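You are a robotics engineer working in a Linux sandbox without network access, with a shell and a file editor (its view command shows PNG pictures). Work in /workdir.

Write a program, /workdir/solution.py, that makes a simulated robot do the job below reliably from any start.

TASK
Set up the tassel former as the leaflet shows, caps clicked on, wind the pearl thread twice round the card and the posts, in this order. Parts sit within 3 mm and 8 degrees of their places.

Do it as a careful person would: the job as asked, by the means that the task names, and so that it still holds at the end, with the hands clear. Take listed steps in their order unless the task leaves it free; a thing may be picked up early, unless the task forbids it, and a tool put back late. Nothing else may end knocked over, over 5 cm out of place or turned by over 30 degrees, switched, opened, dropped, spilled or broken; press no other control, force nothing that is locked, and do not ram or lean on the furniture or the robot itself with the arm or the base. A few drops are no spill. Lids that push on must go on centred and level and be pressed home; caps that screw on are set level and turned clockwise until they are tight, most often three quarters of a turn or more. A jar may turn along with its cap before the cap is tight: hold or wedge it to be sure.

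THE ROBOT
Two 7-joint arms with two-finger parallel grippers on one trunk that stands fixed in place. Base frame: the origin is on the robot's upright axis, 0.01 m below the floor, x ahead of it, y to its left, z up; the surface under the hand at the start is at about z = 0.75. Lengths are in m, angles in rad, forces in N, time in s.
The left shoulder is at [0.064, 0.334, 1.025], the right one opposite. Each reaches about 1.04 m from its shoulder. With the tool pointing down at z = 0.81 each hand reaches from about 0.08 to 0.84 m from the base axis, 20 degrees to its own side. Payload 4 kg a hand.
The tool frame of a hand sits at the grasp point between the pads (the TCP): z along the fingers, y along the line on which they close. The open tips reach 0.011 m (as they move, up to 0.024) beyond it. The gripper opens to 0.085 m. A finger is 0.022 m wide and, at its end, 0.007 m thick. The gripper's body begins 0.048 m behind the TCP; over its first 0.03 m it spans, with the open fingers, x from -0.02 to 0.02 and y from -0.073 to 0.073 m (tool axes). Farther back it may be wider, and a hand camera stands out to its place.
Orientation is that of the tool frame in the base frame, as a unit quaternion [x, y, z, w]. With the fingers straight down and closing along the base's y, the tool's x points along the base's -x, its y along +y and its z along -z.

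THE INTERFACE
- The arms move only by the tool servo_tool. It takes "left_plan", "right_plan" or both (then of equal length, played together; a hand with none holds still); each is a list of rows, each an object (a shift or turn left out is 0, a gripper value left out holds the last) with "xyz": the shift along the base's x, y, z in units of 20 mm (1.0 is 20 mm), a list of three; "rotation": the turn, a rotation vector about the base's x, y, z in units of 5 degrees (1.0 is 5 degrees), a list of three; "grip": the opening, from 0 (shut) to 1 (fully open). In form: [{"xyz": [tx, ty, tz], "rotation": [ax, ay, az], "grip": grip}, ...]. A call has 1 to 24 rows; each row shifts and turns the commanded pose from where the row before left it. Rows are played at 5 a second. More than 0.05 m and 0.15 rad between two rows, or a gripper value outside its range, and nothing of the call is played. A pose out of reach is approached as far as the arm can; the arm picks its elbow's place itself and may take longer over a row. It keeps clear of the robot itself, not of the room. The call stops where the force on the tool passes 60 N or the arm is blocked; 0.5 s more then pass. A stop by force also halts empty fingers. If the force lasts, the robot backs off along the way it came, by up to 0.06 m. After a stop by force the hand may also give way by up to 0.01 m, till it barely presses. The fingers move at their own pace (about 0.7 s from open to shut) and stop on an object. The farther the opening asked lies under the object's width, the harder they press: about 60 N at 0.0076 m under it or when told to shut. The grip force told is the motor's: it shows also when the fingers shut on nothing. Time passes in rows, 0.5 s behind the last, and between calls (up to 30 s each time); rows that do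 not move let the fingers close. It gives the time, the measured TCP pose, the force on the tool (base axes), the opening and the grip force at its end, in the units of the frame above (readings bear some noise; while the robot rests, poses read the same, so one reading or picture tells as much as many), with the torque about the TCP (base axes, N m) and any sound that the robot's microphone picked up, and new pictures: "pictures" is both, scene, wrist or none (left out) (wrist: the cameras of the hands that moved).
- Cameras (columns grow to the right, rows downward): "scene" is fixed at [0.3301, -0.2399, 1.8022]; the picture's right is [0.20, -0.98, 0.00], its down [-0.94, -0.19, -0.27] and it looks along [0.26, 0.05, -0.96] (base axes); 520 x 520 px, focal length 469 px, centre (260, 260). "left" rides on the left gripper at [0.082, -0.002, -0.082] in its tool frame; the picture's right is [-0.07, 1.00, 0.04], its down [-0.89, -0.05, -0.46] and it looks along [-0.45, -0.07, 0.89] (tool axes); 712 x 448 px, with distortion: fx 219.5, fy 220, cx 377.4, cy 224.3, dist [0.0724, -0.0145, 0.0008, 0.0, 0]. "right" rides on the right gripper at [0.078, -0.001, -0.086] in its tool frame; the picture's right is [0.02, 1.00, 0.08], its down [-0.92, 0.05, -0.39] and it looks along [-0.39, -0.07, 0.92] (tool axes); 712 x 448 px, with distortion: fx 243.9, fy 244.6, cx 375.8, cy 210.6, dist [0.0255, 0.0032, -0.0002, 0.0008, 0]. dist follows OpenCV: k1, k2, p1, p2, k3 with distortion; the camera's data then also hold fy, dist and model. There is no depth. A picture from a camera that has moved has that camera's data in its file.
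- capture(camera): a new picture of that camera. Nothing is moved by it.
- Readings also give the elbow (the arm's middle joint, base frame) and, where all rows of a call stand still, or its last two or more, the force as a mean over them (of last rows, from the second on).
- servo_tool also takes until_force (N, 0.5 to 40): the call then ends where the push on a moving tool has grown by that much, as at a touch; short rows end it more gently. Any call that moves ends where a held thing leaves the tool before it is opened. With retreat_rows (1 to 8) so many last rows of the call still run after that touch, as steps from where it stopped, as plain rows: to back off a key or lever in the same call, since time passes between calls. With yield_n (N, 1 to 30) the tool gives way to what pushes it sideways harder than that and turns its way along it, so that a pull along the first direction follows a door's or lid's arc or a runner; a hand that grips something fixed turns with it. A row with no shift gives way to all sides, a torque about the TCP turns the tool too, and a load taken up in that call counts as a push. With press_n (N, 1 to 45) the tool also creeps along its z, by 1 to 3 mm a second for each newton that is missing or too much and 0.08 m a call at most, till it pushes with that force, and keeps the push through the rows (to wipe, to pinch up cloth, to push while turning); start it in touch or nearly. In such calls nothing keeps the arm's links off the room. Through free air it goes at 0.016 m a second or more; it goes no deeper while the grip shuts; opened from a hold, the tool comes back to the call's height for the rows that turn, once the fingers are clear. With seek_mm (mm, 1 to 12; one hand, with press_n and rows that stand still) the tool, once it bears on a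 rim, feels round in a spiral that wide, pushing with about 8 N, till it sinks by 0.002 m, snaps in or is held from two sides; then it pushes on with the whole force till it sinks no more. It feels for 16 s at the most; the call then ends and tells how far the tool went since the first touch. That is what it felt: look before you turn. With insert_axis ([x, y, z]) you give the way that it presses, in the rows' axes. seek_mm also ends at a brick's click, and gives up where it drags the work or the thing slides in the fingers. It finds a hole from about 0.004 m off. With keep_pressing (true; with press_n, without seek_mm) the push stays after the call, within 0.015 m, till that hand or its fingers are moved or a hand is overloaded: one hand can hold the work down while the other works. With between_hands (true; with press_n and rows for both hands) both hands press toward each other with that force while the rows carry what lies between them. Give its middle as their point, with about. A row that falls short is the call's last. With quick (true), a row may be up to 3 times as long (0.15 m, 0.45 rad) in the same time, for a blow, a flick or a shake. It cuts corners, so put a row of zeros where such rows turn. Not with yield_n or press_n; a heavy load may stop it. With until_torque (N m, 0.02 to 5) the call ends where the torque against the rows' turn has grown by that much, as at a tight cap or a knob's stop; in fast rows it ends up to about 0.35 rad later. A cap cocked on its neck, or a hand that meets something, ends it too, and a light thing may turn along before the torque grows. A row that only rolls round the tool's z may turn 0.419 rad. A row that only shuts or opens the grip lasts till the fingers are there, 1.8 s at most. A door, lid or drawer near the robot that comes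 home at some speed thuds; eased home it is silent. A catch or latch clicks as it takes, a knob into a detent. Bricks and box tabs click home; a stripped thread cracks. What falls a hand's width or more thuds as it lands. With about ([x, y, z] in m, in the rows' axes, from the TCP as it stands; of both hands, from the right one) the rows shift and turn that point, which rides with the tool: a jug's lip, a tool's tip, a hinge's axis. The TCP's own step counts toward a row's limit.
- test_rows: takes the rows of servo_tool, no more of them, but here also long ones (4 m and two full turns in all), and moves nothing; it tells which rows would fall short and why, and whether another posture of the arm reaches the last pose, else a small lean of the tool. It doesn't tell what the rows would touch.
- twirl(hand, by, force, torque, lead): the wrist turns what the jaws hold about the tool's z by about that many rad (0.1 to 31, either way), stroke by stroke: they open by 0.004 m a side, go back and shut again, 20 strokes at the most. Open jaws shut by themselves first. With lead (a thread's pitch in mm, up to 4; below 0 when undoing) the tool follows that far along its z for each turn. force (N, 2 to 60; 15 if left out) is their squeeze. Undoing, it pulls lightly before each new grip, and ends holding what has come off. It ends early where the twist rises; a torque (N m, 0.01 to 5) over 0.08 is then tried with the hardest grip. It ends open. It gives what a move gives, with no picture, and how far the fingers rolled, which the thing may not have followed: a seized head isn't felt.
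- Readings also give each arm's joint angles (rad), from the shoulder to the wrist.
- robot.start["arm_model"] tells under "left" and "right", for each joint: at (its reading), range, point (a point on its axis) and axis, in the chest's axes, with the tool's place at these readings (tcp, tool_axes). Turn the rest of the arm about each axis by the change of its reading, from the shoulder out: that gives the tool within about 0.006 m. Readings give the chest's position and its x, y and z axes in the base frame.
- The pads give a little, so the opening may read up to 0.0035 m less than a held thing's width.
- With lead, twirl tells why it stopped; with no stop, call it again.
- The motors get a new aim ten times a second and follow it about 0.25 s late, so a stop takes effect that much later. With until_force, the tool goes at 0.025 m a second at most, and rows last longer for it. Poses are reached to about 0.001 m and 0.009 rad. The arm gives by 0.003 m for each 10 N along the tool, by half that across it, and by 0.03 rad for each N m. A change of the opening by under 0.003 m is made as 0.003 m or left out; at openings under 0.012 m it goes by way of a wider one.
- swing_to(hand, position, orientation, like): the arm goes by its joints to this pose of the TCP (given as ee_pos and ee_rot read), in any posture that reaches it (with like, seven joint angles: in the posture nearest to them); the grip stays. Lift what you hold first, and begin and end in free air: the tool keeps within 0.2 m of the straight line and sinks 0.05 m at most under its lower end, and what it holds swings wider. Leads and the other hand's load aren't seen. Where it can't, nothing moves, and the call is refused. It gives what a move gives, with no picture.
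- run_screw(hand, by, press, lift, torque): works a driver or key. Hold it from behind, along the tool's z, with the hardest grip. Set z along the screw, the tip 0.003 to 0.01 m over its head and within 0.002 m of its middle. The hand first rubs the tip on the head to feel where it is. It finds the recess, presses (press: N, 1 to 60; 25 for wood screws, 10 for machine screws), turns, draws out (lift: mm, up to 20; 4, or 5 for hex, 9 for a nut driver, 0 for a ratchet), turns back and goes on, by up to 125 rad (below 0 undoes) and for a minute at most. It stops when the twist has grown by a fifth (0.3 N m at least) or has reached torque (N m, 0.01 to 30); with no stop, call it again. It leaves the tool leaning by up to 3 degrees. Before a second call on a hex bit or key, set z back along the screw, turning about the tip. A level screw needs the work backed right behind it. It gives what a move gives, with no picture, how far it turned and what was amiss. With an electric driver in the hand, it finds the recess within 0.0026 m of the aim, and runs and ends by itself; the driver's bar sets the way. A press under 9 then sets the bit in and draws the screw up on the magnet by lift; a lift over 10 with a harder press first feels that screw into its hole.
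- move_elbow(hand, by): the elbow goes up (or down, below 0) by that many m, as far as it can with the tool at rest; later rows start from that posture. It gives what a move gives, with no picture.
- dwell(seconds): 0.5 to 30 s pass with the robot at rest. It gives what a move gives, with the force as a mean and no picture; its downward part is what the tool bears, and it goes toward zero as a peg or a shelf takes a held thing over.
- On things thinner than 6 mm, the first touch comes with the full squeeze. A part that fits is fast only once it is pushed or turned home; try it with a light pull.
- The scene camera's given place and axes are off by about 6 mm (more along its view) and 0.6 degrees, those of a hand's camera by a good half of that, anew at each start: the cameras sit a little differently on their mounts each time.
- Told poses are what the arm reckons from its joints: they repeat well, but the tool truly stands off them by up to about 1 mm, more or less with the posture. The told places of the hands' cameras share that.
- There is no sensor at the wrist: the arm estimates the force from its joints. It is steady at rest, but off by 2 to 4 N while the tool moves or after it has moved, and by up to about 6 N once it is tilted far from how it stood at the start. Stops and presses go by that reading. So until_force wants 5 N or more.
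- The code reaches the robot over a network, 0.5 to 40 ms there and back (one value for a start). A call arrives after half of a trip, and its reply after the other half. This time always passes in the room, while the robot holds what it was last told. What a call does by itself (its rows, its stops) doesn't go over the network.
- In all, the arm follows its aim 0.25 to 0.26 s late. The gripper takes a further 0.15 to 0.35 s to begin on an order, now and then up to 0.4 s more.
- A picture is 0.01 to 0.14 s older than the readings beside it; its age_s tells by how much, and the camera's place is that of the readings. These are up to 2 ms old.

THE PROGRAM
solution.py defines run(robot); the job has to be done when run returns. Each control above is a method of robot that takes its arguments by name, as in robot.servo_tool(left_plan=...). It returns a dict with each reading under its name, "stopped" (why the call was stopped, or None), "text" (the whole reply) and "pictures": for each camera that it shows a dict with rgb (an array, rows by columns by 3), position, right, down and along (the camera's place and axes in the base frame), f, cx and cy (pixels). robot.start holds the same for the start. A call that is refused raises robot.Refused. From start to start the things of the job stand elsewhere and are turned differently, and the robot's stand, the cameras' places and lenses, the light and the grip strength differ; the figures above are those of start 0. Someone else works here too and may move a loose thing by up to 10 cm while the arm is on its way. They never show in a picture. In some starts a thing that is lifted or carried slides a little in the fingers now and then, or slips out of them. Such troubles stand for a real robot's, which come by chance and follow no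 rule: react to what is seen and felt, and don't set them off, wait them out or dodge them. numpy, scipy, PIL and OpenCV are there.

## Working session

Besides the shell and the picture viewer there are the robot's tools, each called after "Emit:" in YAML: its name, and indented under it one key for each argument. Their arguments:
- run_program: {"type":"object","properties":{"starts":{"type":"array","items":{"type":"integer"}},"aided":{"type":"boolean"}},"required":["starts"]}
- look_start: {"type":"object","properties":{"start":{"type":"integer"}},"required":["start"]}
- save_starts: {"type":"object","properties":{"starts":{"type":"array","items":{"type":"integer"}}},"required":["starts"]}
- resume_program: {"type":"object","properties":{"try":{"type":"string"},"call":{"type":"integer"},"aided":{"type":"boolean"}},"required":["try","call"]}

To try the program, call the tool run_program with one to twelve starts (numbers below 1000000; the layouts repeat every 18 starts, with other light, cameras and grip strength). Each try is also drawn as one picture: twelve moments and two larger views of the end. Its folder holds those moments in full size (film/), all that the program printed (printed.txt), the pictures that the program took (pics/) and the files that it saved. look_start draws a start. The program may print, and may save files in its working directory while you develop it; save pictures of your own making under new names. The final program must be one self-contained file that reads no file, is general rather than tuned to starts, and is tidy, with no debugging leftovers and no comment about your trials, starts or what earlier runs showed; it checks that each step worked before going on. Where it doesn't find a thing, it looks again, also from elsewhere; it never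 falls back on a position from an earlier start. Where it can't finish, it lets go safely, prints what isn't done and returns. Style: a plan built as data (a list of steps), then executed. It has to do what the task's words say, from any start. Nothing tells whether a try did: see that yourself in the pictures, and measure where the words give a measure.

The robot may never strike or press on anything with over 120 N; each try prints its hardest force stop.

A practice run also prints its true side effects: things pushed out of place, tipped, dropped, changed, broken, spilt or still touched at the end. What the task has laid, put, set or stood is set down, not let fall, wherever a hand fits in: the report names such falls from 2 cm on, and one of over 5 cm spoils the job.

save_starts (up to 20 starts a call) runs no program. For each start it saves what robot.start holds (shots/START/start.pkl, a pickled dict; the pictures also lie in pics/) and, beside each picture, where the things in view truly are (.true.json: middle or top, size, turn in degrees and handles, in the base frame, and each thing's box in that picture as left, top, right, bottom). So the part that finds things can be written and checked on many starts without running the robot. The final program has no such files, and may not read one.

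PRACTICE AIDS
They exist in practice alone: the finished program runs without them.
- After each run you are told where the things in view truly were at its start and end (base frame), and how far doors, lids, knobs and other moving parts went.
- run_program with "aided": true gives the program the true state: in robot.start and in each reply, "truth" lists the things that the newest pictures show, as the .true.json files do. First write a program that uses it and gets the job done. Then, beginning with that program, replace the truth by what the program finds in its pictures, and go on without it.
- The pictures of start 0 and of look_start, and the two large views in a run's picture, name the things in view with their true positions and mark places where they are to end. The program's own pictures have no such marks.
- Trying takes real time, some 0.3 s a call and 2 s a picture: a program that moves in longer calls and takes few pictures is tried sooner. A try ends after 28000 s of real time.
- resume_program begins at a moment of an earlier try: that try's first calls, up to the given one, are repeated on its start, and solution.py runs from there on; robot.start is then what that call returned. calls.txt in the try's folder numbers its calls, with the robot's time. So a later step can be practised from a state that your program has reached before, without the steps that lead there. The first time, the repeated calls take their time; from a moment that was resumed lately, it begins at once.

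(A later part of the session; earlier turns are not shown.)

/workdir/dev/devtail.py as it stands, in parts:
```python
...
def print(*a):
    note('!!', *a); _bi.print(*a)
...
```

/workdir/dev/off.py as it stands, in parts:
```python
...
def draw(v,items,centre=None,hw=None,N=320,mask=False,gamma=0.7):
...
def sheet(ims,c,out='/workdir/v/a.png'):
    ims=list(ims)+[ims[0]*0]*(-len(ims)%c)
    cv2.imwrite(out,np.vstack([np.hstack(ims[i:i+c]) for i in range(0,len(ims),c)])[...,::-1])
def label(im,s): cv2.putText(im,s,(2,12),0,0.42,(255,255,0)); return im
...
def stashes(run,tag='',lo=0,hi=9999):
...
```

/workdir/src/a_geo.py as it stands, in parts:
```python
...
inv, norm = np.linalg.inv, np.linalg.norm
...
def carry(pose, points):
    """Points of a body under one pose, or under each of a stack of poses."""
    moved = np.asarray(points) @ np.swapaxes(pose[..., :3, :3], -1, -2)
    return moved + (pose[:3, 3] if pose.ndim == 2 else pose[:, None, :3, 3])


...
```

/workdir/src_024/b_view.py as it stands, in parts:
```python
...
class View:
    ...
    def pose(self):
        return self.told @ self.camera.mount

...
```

```bash
cd /workdir; for s in 19 23 24 26; do echo "=== $s"; sed -n '/TEST/,$p' runs/026_start$s/log.txt | cut -c1-230 | head -70; done
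```

```text
=== 19
#157 !! TEST: fingers opened on purpose at [0.59 -0.34 0.93]
#158    heard/stop thud None
#159 !! card in the grooves: the card slipped out of the fingers
#167  register <-0.7 -0.8 -0.3 y0 t0/0> [0.66 0.69]
#167  SEATED card <25.1 156.7 51.3 y-12 t1/0> [-0.24 -0.56 6.0] [0.05]
#167  gap [0.70 0.00]
#173 hunt card [0.34 0.19 0.15 0.20 0.13 0.08] <-0.9 -0.3 0.4 y-0 t1/0>
#179 inspect card [0.51] <0.4 0.2 -1.5 y0 t2/0>
#179  search [0.51 0.45 0.10 0.02 -0.03] <0.4 0.2 -1.5 y0 t2/0>
#179  plan True right 0.95 [90.3 25.0 -1.45] 24.5 15.9 0
#181  over <-0.3 0.3 -0.2 y0 t2/0> [0.22]
#183  gap 2.0 1.90
#187 watch [-0.18 0.03 0.25] [-24.4 62.0 0.14] 0.90
#188  register <-1.3 0.0 -0.3 y0 t0/0> [0.62 0.66]
#188  held [-0.04 0.08 0.43] [-0.07 -0.56 -0.22] <-0.5 0.4 -1.1 y-0 t1/1> [0.00 0.70]
#190  lower [0 0] 6 left -0.35 entry 76.0 [0.57 -0.20] [-0.60 -0.50 3.2]
#200  register <-0.4 -0.7 -0.4 y0 t0/0> [0.64 0.70]
#200  SEATED card <0.1 -2.4 -1.2 y1 t2/0> [-0.44 -1.65 -0.52] [0.41]
#200  gap [0.00 0.00]
#200 == hands clear
#201 !! The former is set up and the thread is wound twice round it.
#201 END clock 514.8 cpu 101.2 wall 653.6
=== 23
#179 !! TEST: fingers opened on purpose at [0.65 -0.33 0.99]
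#180    heard/stop thud None
#181 !! card in the grooves: the card slipped out of the fingers
#189  register <0.4 -0.5 -2.3 y-0 t0/0> [0.69 0.65]
#189  SEATED card <-11.3 133.2 69.8 y-9 t0/73> [-0.73 -1.29 -2.3] [0.07]
#189  gap [0.89 0.00]
#195 hunt card [0.68 0.47 0.17 0.09 0.08 0.02] <-0.8 0.2 -0.8 y0 t106/73>
#202 inspect card [-0.06 0.61] <-0.5 -0.1 -1.2 y0 t73/73>
#202  slide right [[42.0 -142.1 40.2] [40.0 -126.0 40.2] [-96.7 -90.1 40.2]] [[0.00 20.0 0.00] [2.3 20.0 0.00]]
#204  touch [-0.48 0.05 1.06] [-1.20 -1.60 1.70]
#207  slid [17.5 -1.58 -11.3] [10.6 -3.2 15.7]
#216 inspect card [-0.12] <-103.1 67.1 -13.2 y2 t91/73>
#216  search [0.23 0.25 0.37 0.26 0.24] <12.9 -2.9 2.8 y3 t98/73>
#222 inspect card [0.40] <0.2 -0.0 0.9 y-1 t98/73>
#222  search [0.15 0.22 0.19 0.10 0.07] None
#222  slide right [[23.0 -134.8 41.9] [-55.9 -160.5 41.9] [-92.6 -158.8 41.9]] [[30.0 8.0 0.00] [36.5 8.0 0.00]]
#224  touch [0.60 -0.17 2.3] [-1.10 -0.30 1.70]
#226  slid [5.8 1.66 -5.0] [8.5 0.60 9.3]
#243 hunt card [0.44 0.27 0.25 0.25 0.20 0.17] <120.8 511.2 -22.7 y13 t90/74>
#251 inspect card [0.39] <120.0 511.2 -23.3 y13 t90/74>
#251  search [0.16 0.07 0.02 0.16 -0.01] None
#251 !! card in the grooves: the fingers cannot get at the card
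#258  register <77.8 8.3 -2.3 y14 t0/0> [-0.38 -0.26]
#258 !! card in the grooves: the stand is not where it was
#265  register <0.4 -0.8 -2.3 y-0 t0/0> [0.69 0.70]
#265  SEATED card <28.1 133.8 97.5 y-12 t2/74> [2.7 2.6 25.3] [-0.06]
#265  gap [0.89 0.00]
#273 inspect card [0.38] <119.9 511.0 -23.0 y13 t90/74>
#273  search [0.05 0.05 0.07 -0.01 -0.01] None
#273 !! card in the grooves: the fingers cannot get at the card
#282  register <0.2 -0.8 -2.3 y-0 t0/0> [0.69 0.66]
#282  SEATED card <27.3 133.2 98.0 y-12 t2/74> [2.1 2.1 25.7] [-0.09]
#282  gap [0.89 0.00]
#298 hunt card [0.24 0.35 0.17 0.22 0.17 0.15] <197.2 503.4 -23.9 y11 t89/74>
#305 inspect card [0.28] <195.6 502.4 -24.0 y14 t88/74>
#305  search [0.14 0.15 0.14 0.09 0.08] None
#305 !! card in the grooves: the card is not where it was
#314  register <0.5 -1.1 -2.2 y-0 t0/0> [0.69 0.63]
#314  SEATED card <28.6 132.0 95.2 y-10 t1/74> [3.1 1.10 22.9] [-0.07]
#314  gap [0.89 0.00]
#315 !! Not done: card in the grooves
#315 END clock 794.4 cpu 170.7 wall 958.6
=== 24
#158 !! TEST: fingers opened on purpose at [0.66 -0.27 0.98]
#159    heard/stop thud None
#160 !! card in the grooves: the card slipped out of the fingers
#166  register <-1.0 -1.6 -0.8 y-0 t0/0> [0.70 0.72]
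#166  SEATED card <-20.3 102.9 149.6 y4 t1/88> [-1.33 -1.48 78.4] [-0.16]
#166  gap [0.75 0.35]
#172 hunt card [0.78 0.48 0.21 0.10 0.06 -0.01] <-1.8 -1.5 -0.8 y-0 t88/88>
#178 inspect card [0.80] <-0.8 -1.0 -0.8 y-0 t88/88>
#178  slide right [[45.8 -111.0 40.2] [-38.5 -96.5 40.2] [-95.9 -102.8 40.2]] [[90.0 20.0 0.00] [94.8 20.0 -0.00]]
#180  touch [0.61 1.25 2.4] [1.80 0.60 2.0]
#182  slid [3.1 6.2 -12.1] [6.4 2.7 8.3]
#191 inspect card [-0.06] <-126.0 18.8 -10.7 y-88 t91/89>
#191  search [0.59 0.27 0.04 0.02 -0.05] <-0.5 -1.8 -0.8 y-0 t89/89>
#197 inspect card [0.79] <-0.4 -1.1 -0.3 y-1 t89/89>
#197  slide right [[44.1 -111.1 39.7] [-40.1 -96.7 39.7] [-95.9 -102.8 39.7]] [[90.0 20.0 0.00] [92.6 20.0 0.00]]
#199  touch [0.07 1.05 3.0] [1.60 0.00 1.20]
#201  slid [0.82 5.8 -11.7] [5.1 2.1 6.5]
#210 inspect card [-0.07] <-125.1 19.1 -12.1 y89 t90/90>
#210  search [0.61 0.19 0.14 0.18 0.03] <-1.5 -1.6 0.2 y-1 t90/90>
#216 inspect card [0.78] <-1.1 -1.2 -0.5 y-0 t91/90>
#216  slide right [[42.7 -111.2 39.5] [-41.5 -96.8 39.5] [-95.6 -102.7 39.5]] [[120.0 20.0 0.00] [120.0 20.0 0.00]]
#219  touch [0.15 0.28 2.7] [1.60 0.90 1.40]
#221  slid [-2.3 4.7 -11.1] [3.4 -1.30 5.8]
#231 inspect card [-0.07] <-122.0 19.0 -10.6 y85 t90/75>
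#231  search [0.62 0.47 0.07 0.03 0.01] <-1.2 -1.5 -0.8 y0 t78/75>
#238 inspect card [0.85] <-1.0 -1.5 -0.8 y-0 t75/75>
#238  slide right [[43.5 -113.1 38.8] [-40.8 -98.7 38.8] [-92.0 -104.6 38.8]] [[-30.0 8.0 0.00] [-34.6 8.0 0.00]]
#240  touch [-0.16 -0.36 4.0] [0.00 -0.10 1.20]
#242  slid [6.7 -2.2 -11.5] [7.8 -1.30 8.9]
#251 inspect card [-0.05] <-122.5 16.5 -10.9 y85 t90/75>
#251  search [0.61 0.44 0.08 -0.05 -0.10] <-1.3 -0.8 -1.8 y1 t79/75>
#257 inspect card [0.56] <-1.1 -3.4 -1.3 y-3 t74/75>
#257  slide right [[43.5 -115.2 43.1] [-40.8 -100.8 43.1] [-92.0 -104.7 43.1]] [[-30.0 8.0 0.00] [-35.7 8.0 0.00]]
#259  touch [-0.20 0.03 -0.31] [0.00 -0.10 0.00]
#261  slid [6.1 -1.73 -15.6] [6.3 -2.6 8.3]
#270 inspect card [-0.08] <-121.6 19.0 -12.1 y84 t89/74>
#270  search [0.62 0.38 0.07 0.04 0.03] <-0.7 -0.8 -0.8 y0 t76/74>
#276 inspect card [0.84] <-0.6 -1.0 -0.6 y-1 t75/74>
#276  slide right [[39.0 -111.1 39.3] [5.3 -103.6 39.3] [-95.7 -102.7 39.3]] [[120.0 20.0 0.00] [114.6 20.0 0.00]]
#279  touch [0.52 -0.23 5.4] [-0.50 0.30 1.40]
#279 !! card in the grooves: the fingers met something on their way down
#289  register <-0.1 -1.5 -0.9 y-0 t0/0> [0.68 0.73]
#289  SEATED card <-12.9 103.5 151.1 y-7 t2/75> [-0.78 -0.93 78.9] [-0.17]
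#289  gap [0.78 0.38]
#295 inspect card [-0.04 0.85] <-0.5 -0.8 -0.4 y-1 t75/75>
#295  slide right [[39.3 -111.0 39.6] [5.5 -103.6 39.6] [-95.7 -102.7 39.6]] [[120.0 20.0 0.00] [114.5 20.0 0.00]]
#298  touch [0.42 0.96 5.1] [0.00 1.70 2.1]
#298 !! card in the grooves: the fingers met something on their way down
#308  register <-0.1 -1.4 -0.7 y-0 t0/0> [0.70 0.72]
#308  SEATED card <-13.1 103.2 151.2 y-6 t1/75> [-0.98 -1.42 78.9] [-0.15]
#308  gap [0.78 0.38]
#314 inspect card [-0.05 0.85] <-0.4 -0.8 -0.4 y-1 t75/75>
#314  slide right [[39.5 -111.2 39.4] [5.8 -103.8 39.4] [-95.7 -102.7 39.4]] [[120.0 20.0 0.00] [114.5 20.0 0.00]]
#317  touch [0.32 0.68 4.7] [-1.40 0.40 2.7]
#319  slid [-3.1 2.5 -11.3] [2.6 -1.20 6.1]
#329 inspect card [-0.06] <-121.4 18.1 -10.8 y84 t90/75>
#329  search [0.61 0.43 0.10 0.00 -0.06] <-0.6 -1.5 -1.0 y0 t77/75>
#335 inspect card [0.83] <-1.0 -1.2 0.0 y0 t75/75>
#335  slide right [[38.5 -110.7 39.9] [4.8 -103.3 39.9] [-96.1 -102.8 39.9]] [[90.0 20.0 0.00] [83.9 20.0 0.00]]
#337  touch [1.36 -0.32 3.3] [-0.50 1.00 0.40]
#339  slid [5.0 7.3 -11.8] [5.8 0.10 8.1]
#348 inspect card [-0.09] <-120.9 2.6 -12.1 y85 t89/81>
#348  search [0.60 0.47 0.03 0.02 0.01] <-1.4 -1.7 -1.0 y-0 t82/81>
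#354 inspect card [0.86] <-1.3 -1.4 -1.0 y-0 t82/81>
#354  slide right [[37.1 -110.9 38.8] [11.7 -103.2 38.8] [-96.1 -102.8 38.8]] [[90.0 20.0 0.00] [84.0 20.0 0.00]]
#356  touch [0.81 0.81 3.3] [0.50 0.70 1.30]
#358  slid [4.0 6.0 -11.0] [5.2 1.50 6.8]
#367 inspect card [-0.05] <-118.5 18.7 -11.5 y85 t91/79>
#367  search [0.61 0.36 0.10 0.03 -0.06] <-0.6 -1.5 -0.6 y-0 t79/79>
#373 inspect card [0.84] <-0.6 -1.2 -1.2 y-0 t80/79>
=== 26
#174 !! TEST: fingers opened on purpose at [0.63 -0.19 0.99]
#176 !! card in the grooves: the card slipped out of the fingers
#184  register <-0.3 -0.2 -1.3 y0 t0/0> [0.66 0.61]
#184  SEATED card <0.2 -203.8 58.6 y85 t2/90> [-1.56 -0.55 -3.4] [0.19]
#184  gap [0.51 0.00]
#190 hunt card [-0.02 0.14 0.10 0.02 -0.00 -0.02] None
#206 hunt card [0.27 0.18 0.14 0.19 0.12 0.10] None
#216 hunt card [0.44 0.45 0.40 0.30 0.18 0.12] <-14.5 164.2 -34.1 y84 t90/90>
#224 inspect card [0.43] <-15.4 163.7 -34.2 y84 t90/90>
#224  search [0.37 0.36 0.31 0.19 0.08] <76.4 186.4 -36.6 y23 t89/90>
#224 !! card in the grooves: the fingers cannot get at the card
#233  register <0.3 -0.1 -1.2 y0 t0/0> [0.69 0.65]
#233  SEATED card <1.3 -204.6 58.5 y84 t2/90> [-0.96 -1.46 -3.6] [0.33]
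#233  gap [0.48 0.00]
#241 inspect card [0.42] <-15.0 164.1 -35.0 y84 t90/90>
#241  search [0.39 0.44 0.28 0.12 0.04] <-15.0 164.1 -35.1 y84 t90/90>
#241 !! card in the grooves: the fingers cannot get at the card
#250  register <-0.1 0.4 -1.4 y0 t0/0> [0.66 0.64]
#250  SEATED card <2.8 -201.8 99.2 y86 t3/90> [0.87 0.84 37.3] [-0.03]
#250  gap [0.49 0.00]
#266 hunt card [0.29 0.16 0.17 0.17 0.16 0.10] None
#277 hunt card [0.44 0.41 0.15 0.13 0.10 0.10] <77.8 178.8 -33.2 y16 t90/90>
#283 inspect card [0.32] <72.2 185.5 -33.4 y20 t90/90>
#283  search [0.32 0.30 0.02 -0.01 -0.04] <72.4 185.7 -33.8 y20 t90/90>
#283 !! card in the grooves: the fingers cannot get at the card
#292  register <-0.0 0.2 -1.3 y0 t0/0> [0.68 0.63]
#292  SEATED card <2.7 -204.1 58.4 y87 t1/90> [0.69 -1.24 -3.5] [0.14]
#292  gap [0.51 0.00]
#293 !! Not done: card in the grooves
#293 END clock 738.5 cpu 169.1 wall 893.8
```

```bash
cd /workdir; ls runs/026_start24/pics | tr '\n' ' '; echo; ls runs/026_start26/pics | tr '\n' ' '; echo; cat dev/off.py; cat dev/slips.py; cat dev/mkdrop.py; cat dev/zoom.py; cat dev/mont.py
```

```text
000_left.json 000_left.png 000_right.json 000_right.png 000_scene.json 000_scene.png 007_right.json 007_right.png 010_right.json 010_right.png 012_right.json 012_right.png 015_right.json 015_right.png 019_right.json 019_right.png 023_right.json 023_right.png 028_right.json 028_right.png 030_right.json 030_right.png 034_left.json 034_left.png 037_left.json 037_left.png 041_left.json 041_left.png 045_left.json 045_left.png 047_left.json 047_left.png 051_right.json 051_right.png 054_right.json 054_right.png 056_right.json 056_right.png 064_left.json 064_left.png 065_right.json 065_right.png 074_right.json 074_right.png 076_right.json 076_right.png 078_right.json 078_right.png 081_right.json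 081_right.png 083_right.json 083_right.png 092_left.json 092_left.png 093_right.json 093_right.png 095_right.json 095_right.png 096_left.json 096_left.png 104_right.json 104_right.png 107_right.json 107_right.png 109_right.json 109_right.png 112_right.json 112_right.png 114_right.json 114_right.png 121_left.json 121_left.png 122_right.json 122_right.png 124_right.json 124_right.png 125_left.json 125_left.png 136_right.json 136_right.png 138_right.json 138_right.png 140_right.json 140_right.png 145_right.json 145_right.png 150_left.json 150_left.png 158_right.json 158_right.png 159_left.json 159_left.png 161_left.json 161_left.png 162_right.json 162_right.png 173_right.json 173_right.png 175_right.json 175_right.png 178_right.json 178_right.png 180_right.json 180_right.png 183_right.json 183_right.png 185_right.json 185_right.png 195_right.json 195_right.png 199_right.json 199_right.png 201_right.json 201_right.png 203_right.json 203_right.png 205_right.json 205_right.png 207_right.json 207_right.png 209_right.json 209_right.png 212_right.json 212_right.png 221_right.json 221_right.png 224_right.json 224_right.png 226_right.json 226_right.png 228_right.json 228_right.png 230_right.json 230_right.png 233_right.json 233_right.png 242_right.json 242_right.png 245_right.json 245_right.png 247_right.json 247_right.png 249_right.json 249_right.png 251_right.json 251_right.png 254_right.json 254_right.png 265_right.json 265_right.png 268_right.json 268_right.png 270_right.json 270_right.png 272_right.json 272_right.png 275_right.json 275_right.png 277_right.json 277_right.png 285_right.json 285_right.png 289_right.json 289_right.png 291_right.json 291_right.png 294_right.json 294_right.png 296_right.json 296_right.png 298_right.json 298_right.png 305_right.json 305_right.png 310_right.json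 310_right.png 312_right.json 312_right.png 314_right.json 314_right.png 316_right.json 316_right.png 318_right.json 318_right.png 330_right.json 330_right.png 332_right.json 332_right.png 334_right.json 334_right.png 336_right.json 336_right.png 338_right.json 338_right.png 350_right.json 350_right.png 352_right.json 352_right.png 354_right.json 354_right.png 356_right.json 356_right.png 358_right.json 358_right.png 369_right.json 369_right.png 372_right.json 372_right.png 374_right.json 374_right.png 376_right.json 376_right.png 379_right.json 379_right.png 381_right.json 381_right.png 389_right.json 389_right.png 392_right.json 392_right.png 395_right.json 395_right.png 397_right.json 397_right.png 399_right.json 399_right.png 401_right.json 401_right.png 409_right.json 409_right.png 413_right.json 413_right.png 415_right.json 415_right.png 417_right.json 417_right.png 419_right.json 419_right.png 421_right.json 421_right.png 428_right.json 428_right.png 432_right.json 432_right.png 434_right.json 434_right.png 436_right.json 436_right.png 438_right.json 438_right.png 440_right.json 440_right.png 447_right.json 447_right.png 451_right.json 451_right.png 453_right.json 453_right.png 455_right.json 455_right.png 457_right.json 457_right.png 459_right.json 459_right.png 466_right.json 466_right.png 469_right.json 469_right.png 471_right.json 471_right.png 474_right.json 474_right.png 476_right.json 476_right.png 478_right.json 478_right.png 485_right.json 485_right.png 488_right.json 488_right.png 490_right.json 490_right.png 492_right.json 492_right.png 495_right.json 495_right.png 498_right.json 498_right.png 506_right.json 506_right.png 508_right.json 508_right.png 
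000_left.json 000_left.png 000_right.json 000_right.png 000_scene.json 000_scene.png 007_right.json 007_right.png 010_right.json 010_right.png 012_right.json 012_right.png 015_right.json 015_right.png 019_right.json 019_right.png 023_right.json 023_right.png 028_right.json 028_right.png 030_right.json 030_right.png 034_left.json 034_left.png 037_left.json 037_left.png 042_left.json 042_left.png 045_left.json 045_left.png 047_left.json 047_left.png 051_right.json 051_right.png 054_right.json 054_right.png 056_right.json 056_right.png 064_left.json 064_left.png 065_right.json 065_right.png 074_right.json 074_right.png 077_right.json 077_right.png 080_right.json 080_right.png 082_right.json 082_right.png 084_right.json 084_right.png 092_left.json 092_left.png 093_right.json 093_right.png 101_right.json 101_right.png 104_right.json 104_right.png 107_right.json 107_right.png 109_right.json 109_right.png 111_right.json 111_right.png 118_right.json 118_right.png 122_right.json 122_right.png 124_right.json 124_right.png 128_right.json 128_right.png 132_left.json 132_left.png 140_right.json 140_right.png 141_left.json 141_left.png 153_right.json 153_right.png 156_right.json 156_right.png 159_right.json 159_right.png 161_right.json 161_right.png 163_right.json 163_right.png 166_right.json 166_right.png 168_right.json 168_right.png 170_right.json 170_right.png 178_left.json 178_left.png 179_right.json 179_right.png 188_right.json 188_right.png 192_right.json 192_right.png 194_right.json 194_right.png 196_right.json 196_right.png 200_right.json 200_right.png 202_right.json 202_right.png 214_right.json 214_right.png 218_right.json 218_right.png 220_right.json 220_right.png 223_right.json 223_right.png 225_right.json 225_right.png 227_right.json 227_right.png 229_right.json 229_right.png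 232_right.json 232_right.png 236_right.json 236_right.png 240_right.json 240_right.png 242_right.json 242_right.png 246_left.json 246_left.png 249_left.json 249_left.png 251_left.json 251_left.png 253_left.json 253_left.png 256_left.json 256_left.png 260_left.json 260_left.png 262_left.json 262_left.png 267_right.json 267_right.png 271_right.json 271_right.png 275_left.json 275_left.png 278_left.json 278_left.png 280_left.json 280_left.png 285_right.json 285_right.png 290_right.json 290_right.png 292_right.json 292_right.png 294_right.json 294_right.png 297_right.json 297_right.png 300_right.json 300_right.png 304_right.json 304_right.png 307_right.json 307_right.png 310_left.json 310_left.png 313_left.json 313_left.png 315_left.json 315_left.png 318_left.json 318_left.png 321_left.json 321_left.png 323_left.json 323_left.png 325_left.json 325_left.png 330_right.json 330_right.png 334_right.json 334_right.png 
# offline helpers
import sys,pickle,glob,time
SRC=sorted(glob.glob('/workdir/src/[a-z]_*.py'))
exec(compile(''.join(open(f).read() for f in SRC),'all','exec'))
np.set_printoptions(precision=2,suppress=True,linewidth=200)
def load(run):
    L=pickle.load(open(f'/workdir/runs/{run}/log.pkl','rb')); return L
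def mkview(d,cams):
    c=cams.get(d['cam']) or cams.setdefault(d['cam'],Camera(d))
    if d['cam']=='scene': v=View(c,d)
    else:
        T=frame(d['p'],d['R']); v=View(c,d,[(T@p,h) for p,h in gripper_boxes(d['gap'],carry(inv(T),d['position']))],T,d['gap'])
    v.d=d; return v
def true(d,name): return [t for t in d['truth'] if name in t['name'] and 'centre' in t]
def tpose(t,foot=False):
    p=np.array(t['centre'],float)
    if foot: p[2]=t['foot_top_z'][0]
    return frame(p)@turn(Z,wrap(t['yaw']-90,180))
def draw(v,items,centre=None,hw=None,N=320,mask=False,gamma=0.7):
    im=(255*(np.clip(v.rgb-BLACK,0,255)/255.)**gamma).astype(np.uint8)
    if mask: im[cv2.resize(v.depth,im.shape[1::-1],interpolation=0)<8,2]=160
    if centre is None: k=1;o=np.zeros(2)
    else:
        c=carry(inv(v.pose),centre); r=hw*v.camera.focal[0]/max(c[2],0.02); k=N/2/r; o=v.camera.project(c)[0]-r
        im=cv2.warpAffine(im,np.array([[k,0,-o[0]*k],[0,k,-o[1]*k]]),(N,N),flags=cv2.INTER_CUBIC)
    im=np.ascontiguousarray(im)
    for sh,T in items:
        px,n,l=outline(v,sh,(inv(v.pose)@T)[None])
        for (a,b),w in zip((px[0]-o)*k,l[0]):
            if w>0: cv2.line(im,tuple(((a*.8+b*.2)*16).astype(int)),tuple(((a*.2+b*.8)*16).astype(int)),(0,255,255),1,cv2.LINE_AA,4)
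    return im
def sheet(ims,c,out='/workdir/v/a.png'):
    ims=list(ims)+[ims[0]*0]*(-len(ims)%c)
    cv2.imwrite(out,np.vstack([np.hstack(ims[i:i+c]) for i in range(0,len(ims),c)])[...,::-1])
def label(im,s): cv2.putText(im,s,(2,12),0,0.42,(255,255,0)); return im
RUNS=['008_start%d'%i for i in (0,1,4,5,6,7,8,68)]
def setup(run):
    """cameras calibrated from the true places"""
    L=load(run);cams={}
    V=[mkview(d,cams) for d in L if d['tag']=='calib']; d=V[4].d
    tb=true(d,'board')[0]; s=tb['size'][0]/0.48; S=tpose(true(d,'stand')[0],True); B=tpose(tb); B[2,3]=S[2,3]
    sh=make_shapes(s); PAD=pad_shape()
    F=[mkview(x,cams) for x in [d for d in L if d['tag']=='calib'][:1]+[d for d in L if d['tag']=='fingers'][2:]]
    for v in V: v.expect(None)
    for FF,re in (([],(8,6,4,3,2)),(F,(6,4,3,2,1.5))):
        parts=lambda x:(nudged(cams['right'].mount,x[:6]),nudged(B,[x[6],x[7],x[8],0,0,x[9]]),nudged(S,[x[10],x[11],x[8],0,0,x[12]]))
        def layout(x):
            m,b,st=parts(x); k=np.diag([1+x[13]]*3+[1])
            return [(v,sh[n],inv(v.told@m)@T@k) for v in V for n,T in (('board',b),('stand',st))]+[(v,PAD,inv(v.told@m)@v.tool@np.diag([1,k,1,1])@frame([0,v.gap/2,tip_reach(v.gap)])) for v in FF for k in (1,-1)]
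        x=settle(layout,[.004]*3+[.007]*3+[.01,.01,.01,.03,.01,.01,.03,.02],re)
        cams['right'].mount,B,S=parts(x)
    info=(cams['right'].mount[:3,3]*1000,(S-tpose(true(d,'stand')[0],True))[:3,3]*1000,round(x[13]*100,2))
    return L,cams,s,sh,B,S,info
def bench_of(run):
    L=load(run);cams={}
    sv=mkview([d for d in L if d['tag']=='survey'][1],cams)
    b=Bench.discover(sv)
    V=[sv]+[mkview(d,cams) for d in L if d['tag']=='calib']
    F=[mkview(x,cams) for x in [d for d in L if d['tag']=='calib'][:1]+[d for d in L if d['tag']=='fingers'][2:]]
    b.calibrate(V,F,False); b.lf=b.find_leaflet(V[:6])
    return L,cams,b,V
def err(part,tr):
    key=dict(post='grooved',card='lamin').get(part.kind,part.kind)
    ts=[t for t in tr if key in t['name'] and 'centre' in t]
    if not ts: return 'no truth'
    t=min(ts,key=lambda t:norm(part.place-t['centre']))
    return f"{(part.place+(part.kind=="post")*.0043*part.pose[:3,2]-t["centre"])*1000} yaw {wrap(bearing(part.pose[:3,1])-t['yaw'],180):.1f} tilt {angle(part.pose[:3,2],Z):.0f}/{t['tilt']}"
import os
def rdir(run): return '/workdir/runs/%s_start%s'%tuple(run.split('_'))
_NAMES = dict(post='grooved post', collar='post collar', card='laminate former card', cap='red post cap', bead='teal end bead', reel='reel holder', stand='winding stand', board='maroon winding board')
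def pic(run,R,n,c): return sorted(glob.glob('%s/pics/*_%s.png'%(rdir(run),c)),key=lambda f:int(f.split('/')[-1].split('_')[0]))[sum(c in x[2]['pictures'] for x in R[:n])]
def reply(run,R,n):
    r=dict(R[n][2]); r['pictures']={c:dict(p,rgb=cv2.imread(pic(run,R,n,c))[...,::-1].copy()) for c,p in r['pictures'].items()}; return r
class Fake:
    class Refused(Exception): pass
    class End(BaseException): pass
    def __init__(s,run,stop=9999):
        s.run,s.n,s.stop=run,0,stop; s.R=pickle.load(open(rdir(run)+'/rec.pkl','rb')); s.start=reply(run,s.R,0)
    def __getattr__(s,name):
        def f(**kw):
            s.n+=1
            if s.n>s.stop or s.R[s.n][0]!=name: raise s.End((s.n,name))
            return reply(s.run,s.R,s.n)
        return f
def note(*a,**k): pass
show=stash=versus=note
def stashes(run,tag='',lo=0,hi=9999):
    fk=Fake(run); job=Job(fk)
    for s in pickle.load(open(rdir(run)+'/stash.pkl','rb')):
        if tag not in s['tag'] or not lo<=s['n']<=hi: continue
        b=job.bench=Bench(s['bench']['board'],s['bench']['stand'],s['bench']['scale']); vars(b).update(s['bench']); vars(job).update(s['job'])
        for d in s['parts']:
            p=Part(d['kind'],b.shapes[d['kind']],d['pose']); vars(p).update(d); b.parts.append(p)
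        for n in range(s['n']+1): job.right.reading.update({k:v for k,v in fk.R[n][2].items() if k!='pictures'})
        for a in job.arms:
            d=s['arms'][a.name]; vars(a.camera).update(d['cam']); a.hold,a.width=d['hold'],d['width']; a.part=None if d['part'] is None else b.parts[d['part']]
        V=[]
        for d in s['views']:
            v=View(getattr(job,d['name']).camera,reply(run,fk.R,d['n'])['pictures'][d['name']],d['robot_boxes'],d['tool'],d['gap']); v.told=d['told']; v.n=d['n']; V.append(v)
        yield s,job,V,None if s['part'] is None else b.parts[s['part']]
def vs(s,kind,pose):
    n,ts=s['truth'][_NAMES[kind]]; p=pose[:3,3]+(kind=='post')*0.0043*pose[:3,2]; t=min(ts,key=lambda t:norm(p-t['centre'])); c=np.array(t['centre'])
    if kind in('stand','reel'): c[2]=t['foot_top_z'][0]
    return np.r_[(p-c)*1000,wrap(bearing(pose[:3,1])-t['yaw'],180)*(kind not in('cap','bead','reel')),angle(pose[:3,2],Z),t['tilt']]

def angle(a, b):
    return np.arccos(np.clip(unit(a) @ unit(b), -1, 1)) / DEG
import sys,pickle,glob,re,numpy as np
for d in sorted(glob.glob('/workdir/runs/%s_start*'%sys.argv[1])):
    R=pickle.load(open(d+'/rec.pkl','rb')); L=open(d+'/log.txt').read()
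    for m in re.finditer(r'#(\d+) !! .*the (\w+) slipped',L):
        n=int(m[1]); name,kw,r=R[n]; h='left' if 'left_plan' in kw else 'right'
        g=max(i for i in range(n) if R[i][0]=='servo_tool' and 'xyz' not in R[i][1].get(h+'_plan',[{'xyz':0}])[0]); q=R[g][2]
        print(d[-11:],n,m[2],'calls since grip',n-g,'t %.1f'%(r['clock']-q['clock']),'shift',((np.array(r[h+'_ee_pos'])-q[h+'_ee_pos'])*1000).round(),'force',q[h+'_grasp_force'],R[n-1][2].get(h+'_grasp_force'),'gap',q[h+'_finger_gap'],r[h+'_finger_gap'],str(r['stopped'])[11:18])
import pickle,sys
T=eval(sys.argv[1])
key=lambda s:tuple(round(float(x),4) for x in pickle.load(open(f'/workdir/shots/{s}/start.pkl','rb'))['pictures']['scene']['position'])
open('drop.py','w').write('''
_DROPS = %r
_call = Arm.call
def _call2(arm, control, **kw):
    if 'drop' not in _S: _S['drop'] = _DROPS.get(tuple(round(float(x), 4) for x in arm.robot.start['pictures']['scene']['position'])); _S['way'] = 0
    d, rows = _S['drop'], kw.get(arm.name + '_plan')
    if d and rows and arm.part and arm.part.kind == d[0] and 'until_force' not in kw and sum(p.kind == d[0] and p.seat is not None for p in _S['job'].bench.parts) == d[1]:
        for i, row in enumerate(rows):
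            _S['way'] += norm(row.get('xyz', [0])) * 0.02
            if _S['way'] > d[2]:
                _S['drop'] = None; _call(arm, control, **{arm.name + '_plan': rows[:i + 1]})
                if len(d) == 4: arm.go(nudged(arm.pose, np.r_[0, 0, 0, d[3]] * DEG))
                if len(d) > 4:
                    b = _S['job'].bench; axes = attitude(*d[4])
                    _S['job'].travel(arm, frame(carry(b.board, np.array(d[3]) * b.k) - axes @ arm.hold[:3, 3], axes))
                print('TEST: fingers opened on purpose at', arm.pose[:3, 3].round(3)); arm.grip(arm.width + 0.014)
                return _call(arm, control, **{arm.name + '_plan': [{'grip': max(arm.width - 0.004, 0) / FULLY_OPEN}]})
    return _call(arm, control, **kw)
Arm.call = _call2
''' % {key(s):v for s,v in T.items()})
import sys,pickle,numpy as np,cv2
# zoom.py out cols  run:tag:k:name:j:halfwidth ...   (perspective-true crop centred on a thing)
def crop(d,c,hw,N=300):
    C=np.array(d['position']); a=np.array(c)-C; D=np.linalg.norm(a); a/=D
    r=np.cross(a,[0,0,1.]) if abs(a[2])<0.9 else np.cross(d['down'],a); r/=np.linalg.norm(r); dn=np.cross(a,r)
    g=np.linspace(-hw,hw,N); P=a*D+g[None,:,None]*r+g[:,None,None]*dn
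    Q=P.reshape(-1,3)@np.array([d['right'],d['down'],d['along']]).T
    K=np.array([[d['f'],0,d['cx']],[0,d.get('fy',d['f']),d['cy']],[0,0,1]])
    uv=cv2.projectPoints(Q,np.zeros(3),np.zeros(3),K,np.array(d.get('dist',np.zeros(5))))[0].reshape(N,N,2).astype(np.float32)
    return cv2.remap(d['rgb'],uv,None,cv2.INTER_CUBIC),np.degrees(np.arcsin(-a[2]))
if __name__=='__main__':
    ims=[]
    for s in sys.argv[3:]:
        run,tag,k,name,j,hw=s.split(':'); L=pickle.load(open(f'runs/{run}/log.pkl','rb')); d=[x for x in L if x['tag']==tag][int(k)]
        t=[t for t in d['truth'] if name in t['name']][int(j)]
        im,el=crop(d,t['centre'],float(hw)); im=(255*(im/255.)**0.7).astype(np.uint8); cv2.putText(im,f'{el:.0f} {t["size"]}',(2,12),0,0.4,(0,255,255)); ims.append(im)
    c=int(sys.argv[2]); ims+=[ims[0]*0]*(-len(ims)%c)
    cv2.imwrite(sys.argv[1],np.vstack([np.hstack(ims[i:i+c]) for i in range(0,len(ims),c)])[...,::-1])
import sys
from PIL import Image, ImageDraw
# mont.py out cols scale [crop l,t,r,b|-] files...
out,cols,sc,crop=sys.argv[1],int(sys.argv[2]),float(sys.argv[3]),sys.argv[4]
ims=[]
for f in sys.argv[5:]:
    c=crop
    if '@' in f: f,c=f.split('@')
    im=Image.open(f).convert('RGB')
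    if c!='-': im=im.crop(tuple(map(int,c.split(','))))
    im=im.resize((int(im.width*sc),int(im.height*sc)),Image.BICUBIC if sc>1 else Image.LANCZOS)
    ImageDraw.Draw(im).text((3,3),'/'.join(f.split('/')[-3:]),fill=(0,255,255))
    ims.append(im)
w=max(i.width for i in ims);h=max(i.height for i in ims)
M=Image.new('RGB',(w*cols,h*((len(ims)+cols-1)//cols)))
for k,i in enumerate(ims): M.paste(i,((k%cols)*w,(k//cols)*h))
M.save(out)
```

```bash
cd /workdir; sed -n '/^def make_shapes/,/^def leaflet_shape/p' src/a_geo.py; sed -n '/^def tip_reach/,$p' src/a_geo.py | head -60; grep -n "STUDS" src/*.py
```

```text
def make_shapes(scale):
    """The things of the job. Each has z up and its long level axis along y when in its place."""
    colours = dict(board=None, felt=None, stand="green", post="wood", pin="wood", collar="wood", card="wood",
                   cap="red", bead="teal")
    shapes = {name: Shape(scale, colour) for name, colour in colours.items()}
    board, felt, stand, post, pin, collar, card, cap, bead = shapes.values()
    board.block((0, 0, -5.7), (119.5, 239.6, 4.7), 25)
    for shape in (board, felt):
        shape.ring(0.4 * Z, (112.5, 232.4), Z, 0, 25)
    for x, y in POST_HOLDERS:
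        board.solid((x, y, 9), (12.5, 14.5, 9))
    board.solid((*CARD_HOLDER, 9), (6.5, 29.5, 9))
    for x, y in STUDS:
        board.solid((x, y, 0), (2, 2, 8))
    stand.solid((0, 0, 7.5), (49.3, 68.9, 7), 20)
    stand.ring(14.4 * Z, (49.9, 69.8), Z, 1, 14)
    stand.ring(0.7 * Z, (49.3, 68.9), -Z, 1, 14)
    for y in (SOCKET_Y, -SOCKET_Y):
        stand.solid((0, y, 25.4), (12.4, 14.4, 10.4))
        stand.ring(y * Y + 35.8 * Z, (13, 15.2), Z, 1, 14)
        stand.ring(y * Y + 15.1 * Z, (12.4, 14.4), -Z, 1, 14)
    stand.smooth[:] = True
    post.block((0, 0, 0), (7, 9, 56), 14, 9)
    pin.solid((0, 0, 0), (7, 9, 56))
    for shape in (post, pin):
        shape.turned([(3, 56), (3, 60), (3, 63), (2, 65), (0, 66)], 6)
        shape.solid((0, 0, 60.5), (2, 2, 4.5))
    for face, z in itertools.product((Y, -Y), (-25, 10, 48)):
        post.hollow(9 * face + z * Z, face, [4.3 * X, -4.3 * X])
    for up in (Z, -Z):
        collar.ring(6 * up, (16.6, 18.6), up, 1, 12)
        collar.ring(4.5 * up, (7.6, 9.6), up, -1, 12)
    for a, b in itertools.product((X, -X), (Y, -Y)):
        collar.edge(16.6 * a + 18.6 * b - 6 * Z, 16.6 * a + 18.6 * b + 6 * Z, a, b, 12)
    for sign in (-1, 1):
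        collar.solid((0, sign * 14.1, 0), (16.6, 4.5, 6), 9)
        collar.solid((sign * 12.1, 0, 0), (4.5, 9.6, 6), 9)
    card.block((0, 0, 0), (1, 24, 40), 12, 12)
    cap.turned([(0, -9), (11.4, -9), (12.1, -4), (11.7, 1), (9.4, 7.5), (0, 9.2)], 16)
    cap.hollow(-9 * Z, -Z, [[7 * np.cos(t), 7 * np.sin(t), 0] for t in range(6)])
    cap.solid((0, 0, 0), (10.5, 10.5, 9))
    bead.turned([(0, -7.5), (5, -7.5), (8.6, -3), (8.6, 3), (5, 7.5), (0, 7.5)], 12)
    bead.solid((0, 0, 0), (7.5, 7.5, 7.5))
    return shapes


def tip_reach(gap):
    """How far the fingertips stand beyond the TCP at this opening."""
    return np.sqrt(0.0575 ** 2 - (gap / 2 - 0.0055) ** 2) - 0.0332


def leaflet_shape():
def tip_reach(gap):
    """How far the fingertips stand beyond the TCP at this opening."""
    return np.sqrt(0.0575 ** 2 - (gap / 2 - 0.0055) ** 2) - 0.0332


def leaflet_shape():
    """The leaflet with its dark panel, from the middle of its lower edge; x runs up the sheet."""
    leaflet = Shape(1, "green")
    leaflet.solid((163, 0, -8), (163, 210, 8))
    leaflet.solid((64.5, -130.5, 0), (48.5, 70.5, 0.1), 14)
    leaflet.ring(np.array([64.5, -130.5, 0]), (48.5, 70.5), Z, 0, 20)
    return leaflet


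def pad_shape():
    """The clean edges of a finger pad, from the middle of its inner face's tip."""
    pad = Shape(1, trust=4)
    for a, b, step in (((-7, 0.2, 0.9), (7, 0.2, 0.9), 4), ((-11, 0.2, -5), (-11, 0.2, -25), 4),
                       ((10, 1.2, -1.2), (10, 5.7, -1.2), 1.5)):
        pad.edge(np.array(a), np.array(b), X, -X, step)
    return pad


def gripper_boxes(gap, camera):
    """The gripper at this opening, with its camera and wrist, as boxes in the tool frame."""
    tip, boxes = tip_reach(gap), []
    for side in (-1, 1):
        def link(a, b, width, thickness):
            a, b = np.array([0, side * a[0], a[1]]), np.array([0, side * b[0], b[1]])
            along = unit(b - a)
            axes = np.c_[X, np.cross(along, X), along]
            boxes.append((frame((a + b) / 2, axes), np.array([width, thickness, norm(b - a) / 2])))
        y = gap / 2
        link((y + 0.00375, tip), (y + 0.00375, tip - 0.0375), 0.011, 0.00375)
        link((y + 0.006, tip - 0.008), (y + 0.011, tip - 0.04), 0.008, 0.005)
        link((y + 0.003, tip - 0.042), (y + 0.032, tip - 0.052), 0.0135, 0.009)
        link((y + 0.007, tip - 0.042), (0.0127, -0.078), 0.0195, 0.007)
        link((y + 0.0255, tip - 0.051), (0.055 + 0.3 * y, -0.085), 0.0135, 0.007)
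    boxes.append((frame([0, 0, -0.063]), np.array([0.02, 0.02, 0.015])))
    boxes.append((frame([0, 0, -0.112]), np.array([0.038, 0.045, 0.039])))
    boxes.append((frame([0, 0, -0.24]), np.array([0.047, 0.047, 0.09])))
    boxes.append((frame(camera - [0, 0, 0.015]), np.array([0.025, 0.035, 0.025])))
    return boxes
src/a_geo.py:181:STUDS = ((-80, -130.5), (-80, -194.5))
src/a_geo.py:196:    for x, y in STUDS:
```

```bash
cd /workdir/dev; cat > t74.py <<'E'
from off import *
ims=[]
for run,tag,lo,hi in (('026_23','inspect card',195,203),('026_23','inspect card',220,223),('026_24','inspect card',170,179),('026_24','inspect card',236,239),('026_26','hunt card',200,207),('026_19','inspect card',170,180)):
    for s,job,V,p in stashes(run,tag,lo,hi):
        t=s['truth']['laminate former card'][1][0]; c=np.array(t['centre'])
        print(run,s['n'],t, carry(inv(job.bench.board),c)/job.bench.k)
        V=sorted(V,key=lambda v:norm(v.pose[:3,3]-c))
        for v in V[:2]: ims.append(label(draw(v,[],c,0.09,340),'%s %d'%(run,s['n'])))
sheet(ims,4)
E
python3 t74.py; for r in 012 013 014 015 016 017 018 019 021 022 023 025 026; do python3 slips.py $r 2>/dev/null; done
```

```text
026_23 202 {'name': 'laminate former card', 'centre': [0.69, -0.335, 0.767], 'size': [0.047, 0.002, 0.079], 'yaw': -99.0, 'tilt': 73, 'foot_top_z': [0.755, 0.78]} [  43.18 -141.94   14.56]
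026_23 222 {'name': 'laminate former card', 'centre': [0.667, -0.328, 0.767], 'size': [0.047, 0.002, 0.079], 'yaw': -102.0, 'tilt': 73, 'foot_top_z': [0.755, 0.779]} [  19.11 -137.6    14.56]
026_24 178 {'name': 'laminate former card', 'centre': [0.705, -0.258, 0.761], 'size': [0.046, 0.002, 0.076], 'yaw': -97.0, 'tilt': 88, 'foot_top_z': [0.749, 0.773]} [  46.55 -109.11   13.43]
026_24 238 {'name': 'laminate former card', 'centre': [0.699, -0.258, 0.76], 'size': [0.046, 0.002, 0.076], 'yaw': -87.0, 'tilt': 75, 'foot_top_z': [0.749, 0.772]} [  40.27 -109.28   12.38]
026_26 206 {'name': 'laminate former card', 'centre': [0.625, 0.044, 0.78], 'size': [0.048, 0.002, 0.079], 'yaw': 8.0, 'tilt': 90, 'foot_top_z': [0.756, 0.804]} [ -0.37 202.6   25.49]
026_19 179 {'name': 'laminate former card', 'centre': [0.587, -0.335, 0.797], 'size': [0.046, 0.002, 0.076], 'yaw': -90.0, 'tilt': 0, 'foot_top_z': [0.759, 0.835]} [  -4.01 -169.12   40.34]
/012_start0 69 post calls since grip 2 t 3.6 shift [ 21. 145.  43.] force 23.3 23.1 gap 0.0167 0.0123 row 9 (
/012_start0 231 cap calls since grip 1 t 1.5 shift [-0.  1. 29.] force 16.2 16.2 gap 0.0211 0.018 row 4 (
/012_start5 68 post calls since grip 2 t 4.2 shift [ 81. 115.  42.] force 17.6 20.6 gap 0.0177 0.0125 row 8 (
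/012_start7 102 collar calls since grip 3 t 6.5 shift [  1.  -8. 235.] force 18.2 18.0 gap 0.0348 0.0304 row 13 
013_start18 98 collar calls since grip 2 t 2.9 shift [-0.  1. 95.] force 23.5 23.3 gap 0.0344 0.0312 row 4 (
/013_start5 93 collar calls since grip 2 t 3.4 shift [  0.  -0. 149.] force 16.7 16.7 gap 0.0364 0.0325 row 7 (
/013_start5 143 collar calls since grip 2 t 3.3 shift [  0.  -1. 145.] force 18.0 18.0 gap 0.0364 0.032 row 6 (
/013_start5 251 cap calls since grip 2 t 4.2 shift [ 11.  -7. 172.] force 17.0 16.8 gap 0.0231 0.02 row 10 
014_start23 94 collar calls since grip 2 t 2.8 shift [ 0. -1. 86.] force 19.0 19.8 gap 0.0363 0.0319 row 3 (
014_start41 194 cap calls since grip 2 t 3.6 shift [ -1.   1. 151.] force 23.4 23.5 gap 0.0231 0.0195 row 7 (
15_start104 154 card calls since grip 2 t 6.0 shift [ 38. 170. 116.] force 17.6 17.7 gap 0.0022 0.0 row 15 
015_start36 172 card calls since grip 13 t 19.7 shift [ 12. 150. 115.] force 13.2 13.7 gap 0.001 0.0 row 9 (
015_start41 232 cap calls since grip 2 t 3.6 shift [  0.  -1. 162.] force 17.5 17.5 gap 0.0231 0.0195 row 8 (
015_start41 256 cap calls since grip 3 t 6.7 shift [  7. -11.  38.] force 24.1 24.1 gap 0.024 0.0195 row 19 
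016_start36 200 cap calls since grip 2 t 4.3 shift [ 62.  60. 150.] force 20.3 19.4 gap 0.022 0.0185 row 11 
017_start19 49 post calls since grip 1 t 1.1 shift [0. 0. 0.] force 0.1 0.1 gap 0.0312 0.0133 
017_start20 74 post calls since grip 1 t 1.1 shift [ 1.  0. -1.] force 0.1 0.1 gap 0.0311 0.0129 
017_start21 53 post calls since grip 1 t 1.1 shift [0. 0. 1.] force 0.1 0.1 gap 0.0315 0.0118 
017_start22 70 post calls since grip 1 t 1.1 shift [ 0.  0. -0.] force 0.1 0.1 gap 0.0319 0.0141 
017_start24 253 bead calls since grip 1 t 1.3 shift [-0. -0. -0.] force 0.0 0.0 gap 0.0315 0.0133 
017_start26 136 collar calls since grip 2 t 4.5 shift [ 79.  71. 156.] force 28.1 28.5 gap 0.0368 0.0321 row 13 
017_start26 229 cap calls since grip 2 t 4.6 shift [ 51. -23. 163.] force 20.6 20.2 gap 0.0232 0.0196 row 13 
017_start26 251 cap calls since grip 2 t 3.4 shift [  0.   1. 143.] force 20.8 20.9 gap 0.0224 0.0188 row 7 (
017_start26 442 bead calls since grip 1 t 1.1 shift [ 0. -0.  0.] force 0.0 0.0 gap 0.0323 0.0132 
017_start28 278 bead calls since grip 1 t 1.1 shift [ 0. -1. -1.] force 0.1 0.1 gap 0.0316 0.0136 
017_start30 148 card calls since grip 1 t 1.1 shift [0. 0. 0.] force 0.1 0.1 gap 0.0159 0.0 
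017_start31 72 post calls since grip 1 t 1.1 shift [0. 0. 0.] force 0.0 0.0 gap 0.032 0.014 
18_start116 93 collar calls since grip 2 t 4.6 shift [ 18. -92. 149.] force 33.6 33.3 gap 0.0368 0.032 row 11 
18_start116 145 collar calls since grip 2 t 3.2 shift [ -0.   0. 131.] force 32.4 32.7 gap 0.0368 0.0331 row 6 (
/018_start2 75 post calls since grip 1 t 1.3 shift [0. 0. 0.] force 0.1 0.1 gap 0.0312 0.0132 
018_start29 49 post calls since grip 1 t 1.1 shift [0. 0. 0.] force 0.0 0.0 gap 0.0313 0.0131 
018_start34 73 post calls since grip 1 t 1.1 shift [0. 0. 0.] force 0.1 0.1 gap 0.0309 0.0128 
018_start50 50 post calls since grip 1 t 1.3 shift [ 0.  0. -0.] force 0.1 0.1 gap 0.0312 0.0132 
1_start1007 270 bead calls since grip 3 t 4.6 shift [-2. -9. 40.] force 43.3 43.8 gap 0.018 0.0099 row 5 (
1_start1008 72 post calls since grip 2 t 3.0 shift [22. 56. 35.] force 38.9 36.9 gap 0.0168 0.0108 row 5 (
1_start1008 95 post calls since grip 2 t 3.6 shift [ 10. 154.  45.] force 38.7 38.1 gap 0.0168 0.0124 row 9 (
21_start137 93 collar calls since grip 2 t 3.6 shift [  2.  -2. 149.] force 24.5 24.6 gap 0.0351 0.0313 row 8 (
21_start139 50 post calls since grip 6 t 10.5 shift [-62. 185.  47.] force 29.0 None gap 0.0176 0.0136 row 3 (
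022_start18 55 post calls since grip 1 t 1.3 shift [0. 0. 0.] force 0.1 0.1 gap 0.0308 0.0127 
022_start23 96 post calls since grip 1 t 1.2 shift [0. 0. 0.] force 0.2 0.2 gap 0.0319 0.0141 
022_start27 191 cap calls since grip 1 t 1.1 shift [0. 0. 0.] force 0.1 0.1 gap 0.0376 0.0196 
022_start31 247 bead calls since grip 1 t 1.1 shift [0. 0. 0.] force 0.1 0.1 gap 0.0317 0.0135 
023_start18 161 collar calls since grip 2 t 2.9 shift [ -1.   0. 124.] force 22.8 22.7 gap 0.0308 0.0268 row 5 (
023_start18 187 collar calls since grip 2 t 2.8 shift [-0. -0. 83.] force 25.5 26.8 gap 0.0344 0.0312 row 4 (
023_start18 276 cap calls since grip 1 t 1.5 shift [0. 0. 0.] force 0.0 0.0 gap 0.0365 0.0184 
023_start23 75 post calls since grip 1 t 1.3 shift [ 0.  0. -0.] force 0.1 0.1 gap 0.0319 0.0141 
023_start23 274 cap calls since grip 3 t 6.3 shift [ 29. -37. 158.] force 18.7 18.7 gap 0.0229 0.02 row 12 
023_start26 188 cap calls since grip 1 t 1.1 shift [ 0.  0. -0.] force 0.2 0.2 gap 0.0377 0.0196 
023_start30 100 collar calls since grip 1 t 1.2 shift [0. 0. 0.] force 0.0 0.0 gap 0.0508 0.0328 
025_start18 163 card calls since grip 1 t 1.1 shift [0. 0. 0.] force 0.0 0.0 gap 0.016 0.0 
025_start19 165 card calls since grip 1 t 1.1 shift [0. 0. 0.] force 0.1 0.1 gap 0.016 0.0 
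025_start20 152 card calls since grip 1 t 1.2 shift [0. 0. 0.] force 0.1 0.1 gap 0.0159 0.0 
025_start22 152 card calls since grip 1 t 1.1 shift [0. 0. 0.] force 0.1 0.1 gap 0.016 0.0 
025_start23 147 card calls since grip 1 t 1.2 shift [0. 0. 0.] force 0.0 0.0 gap 0.0161 0.0 
025_start24 157 card calls since grip 1 t 1.3 shift [0. 0. 0.] force 0.1 0.1 gap 0.016 0.0 
025_start25 178 card calls since grip 1 t 1.1 shift [0. 0. 0.] force 0.2 0.2 gap 0.016 0.0 
025_start26 163 card calls since grip 1 t 1.1 shift [0. 0. 0.] force 0.1 0.1 gap 0.016 0.0 
025_start28 160 card calls since grip 1 t 1.1 shift [0. 0. 0.] force 0.0 0.0 gap 0.0161 0.0 
025_start29 149 card calls since grip 1 t 1.1 shift [0. 0. 0.] force 0.0 0.0 gap 0.0161 0.0 
026_start19 159 card calls since grip 1 t 1.1 shift [0. 0. 0.] force 0.0 0.0 gap 0.016 0.0 
026_start23 98 collar calls since grip 2 t 3.5 shift [ -0.   1. 145.] force 19.8 20.0 gap 0.0363 0.0319 row 6 (
026_start23 181 card calls since grip 1 t 1.3 shift [0. 0. 0.] force 0.0 0.0 gap 0.0161 0.0 
026_start24 160 card calls since grip 1 t 1.2 shift [0. 0. 0.] force 0.1 0.1 gap 0.016 0.0 
026_start26 93 collar calls since grip 2 t 3.4 shift [ -1.  -0. 147.] force 28.5 28.7 gap 0.0368 0.0332 row 7 (
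026_start26 176 card calls since grip 1 t 1.1 shift [0. 0. 0.] force 0.1 0.1 gap 0.016 0.0 
```

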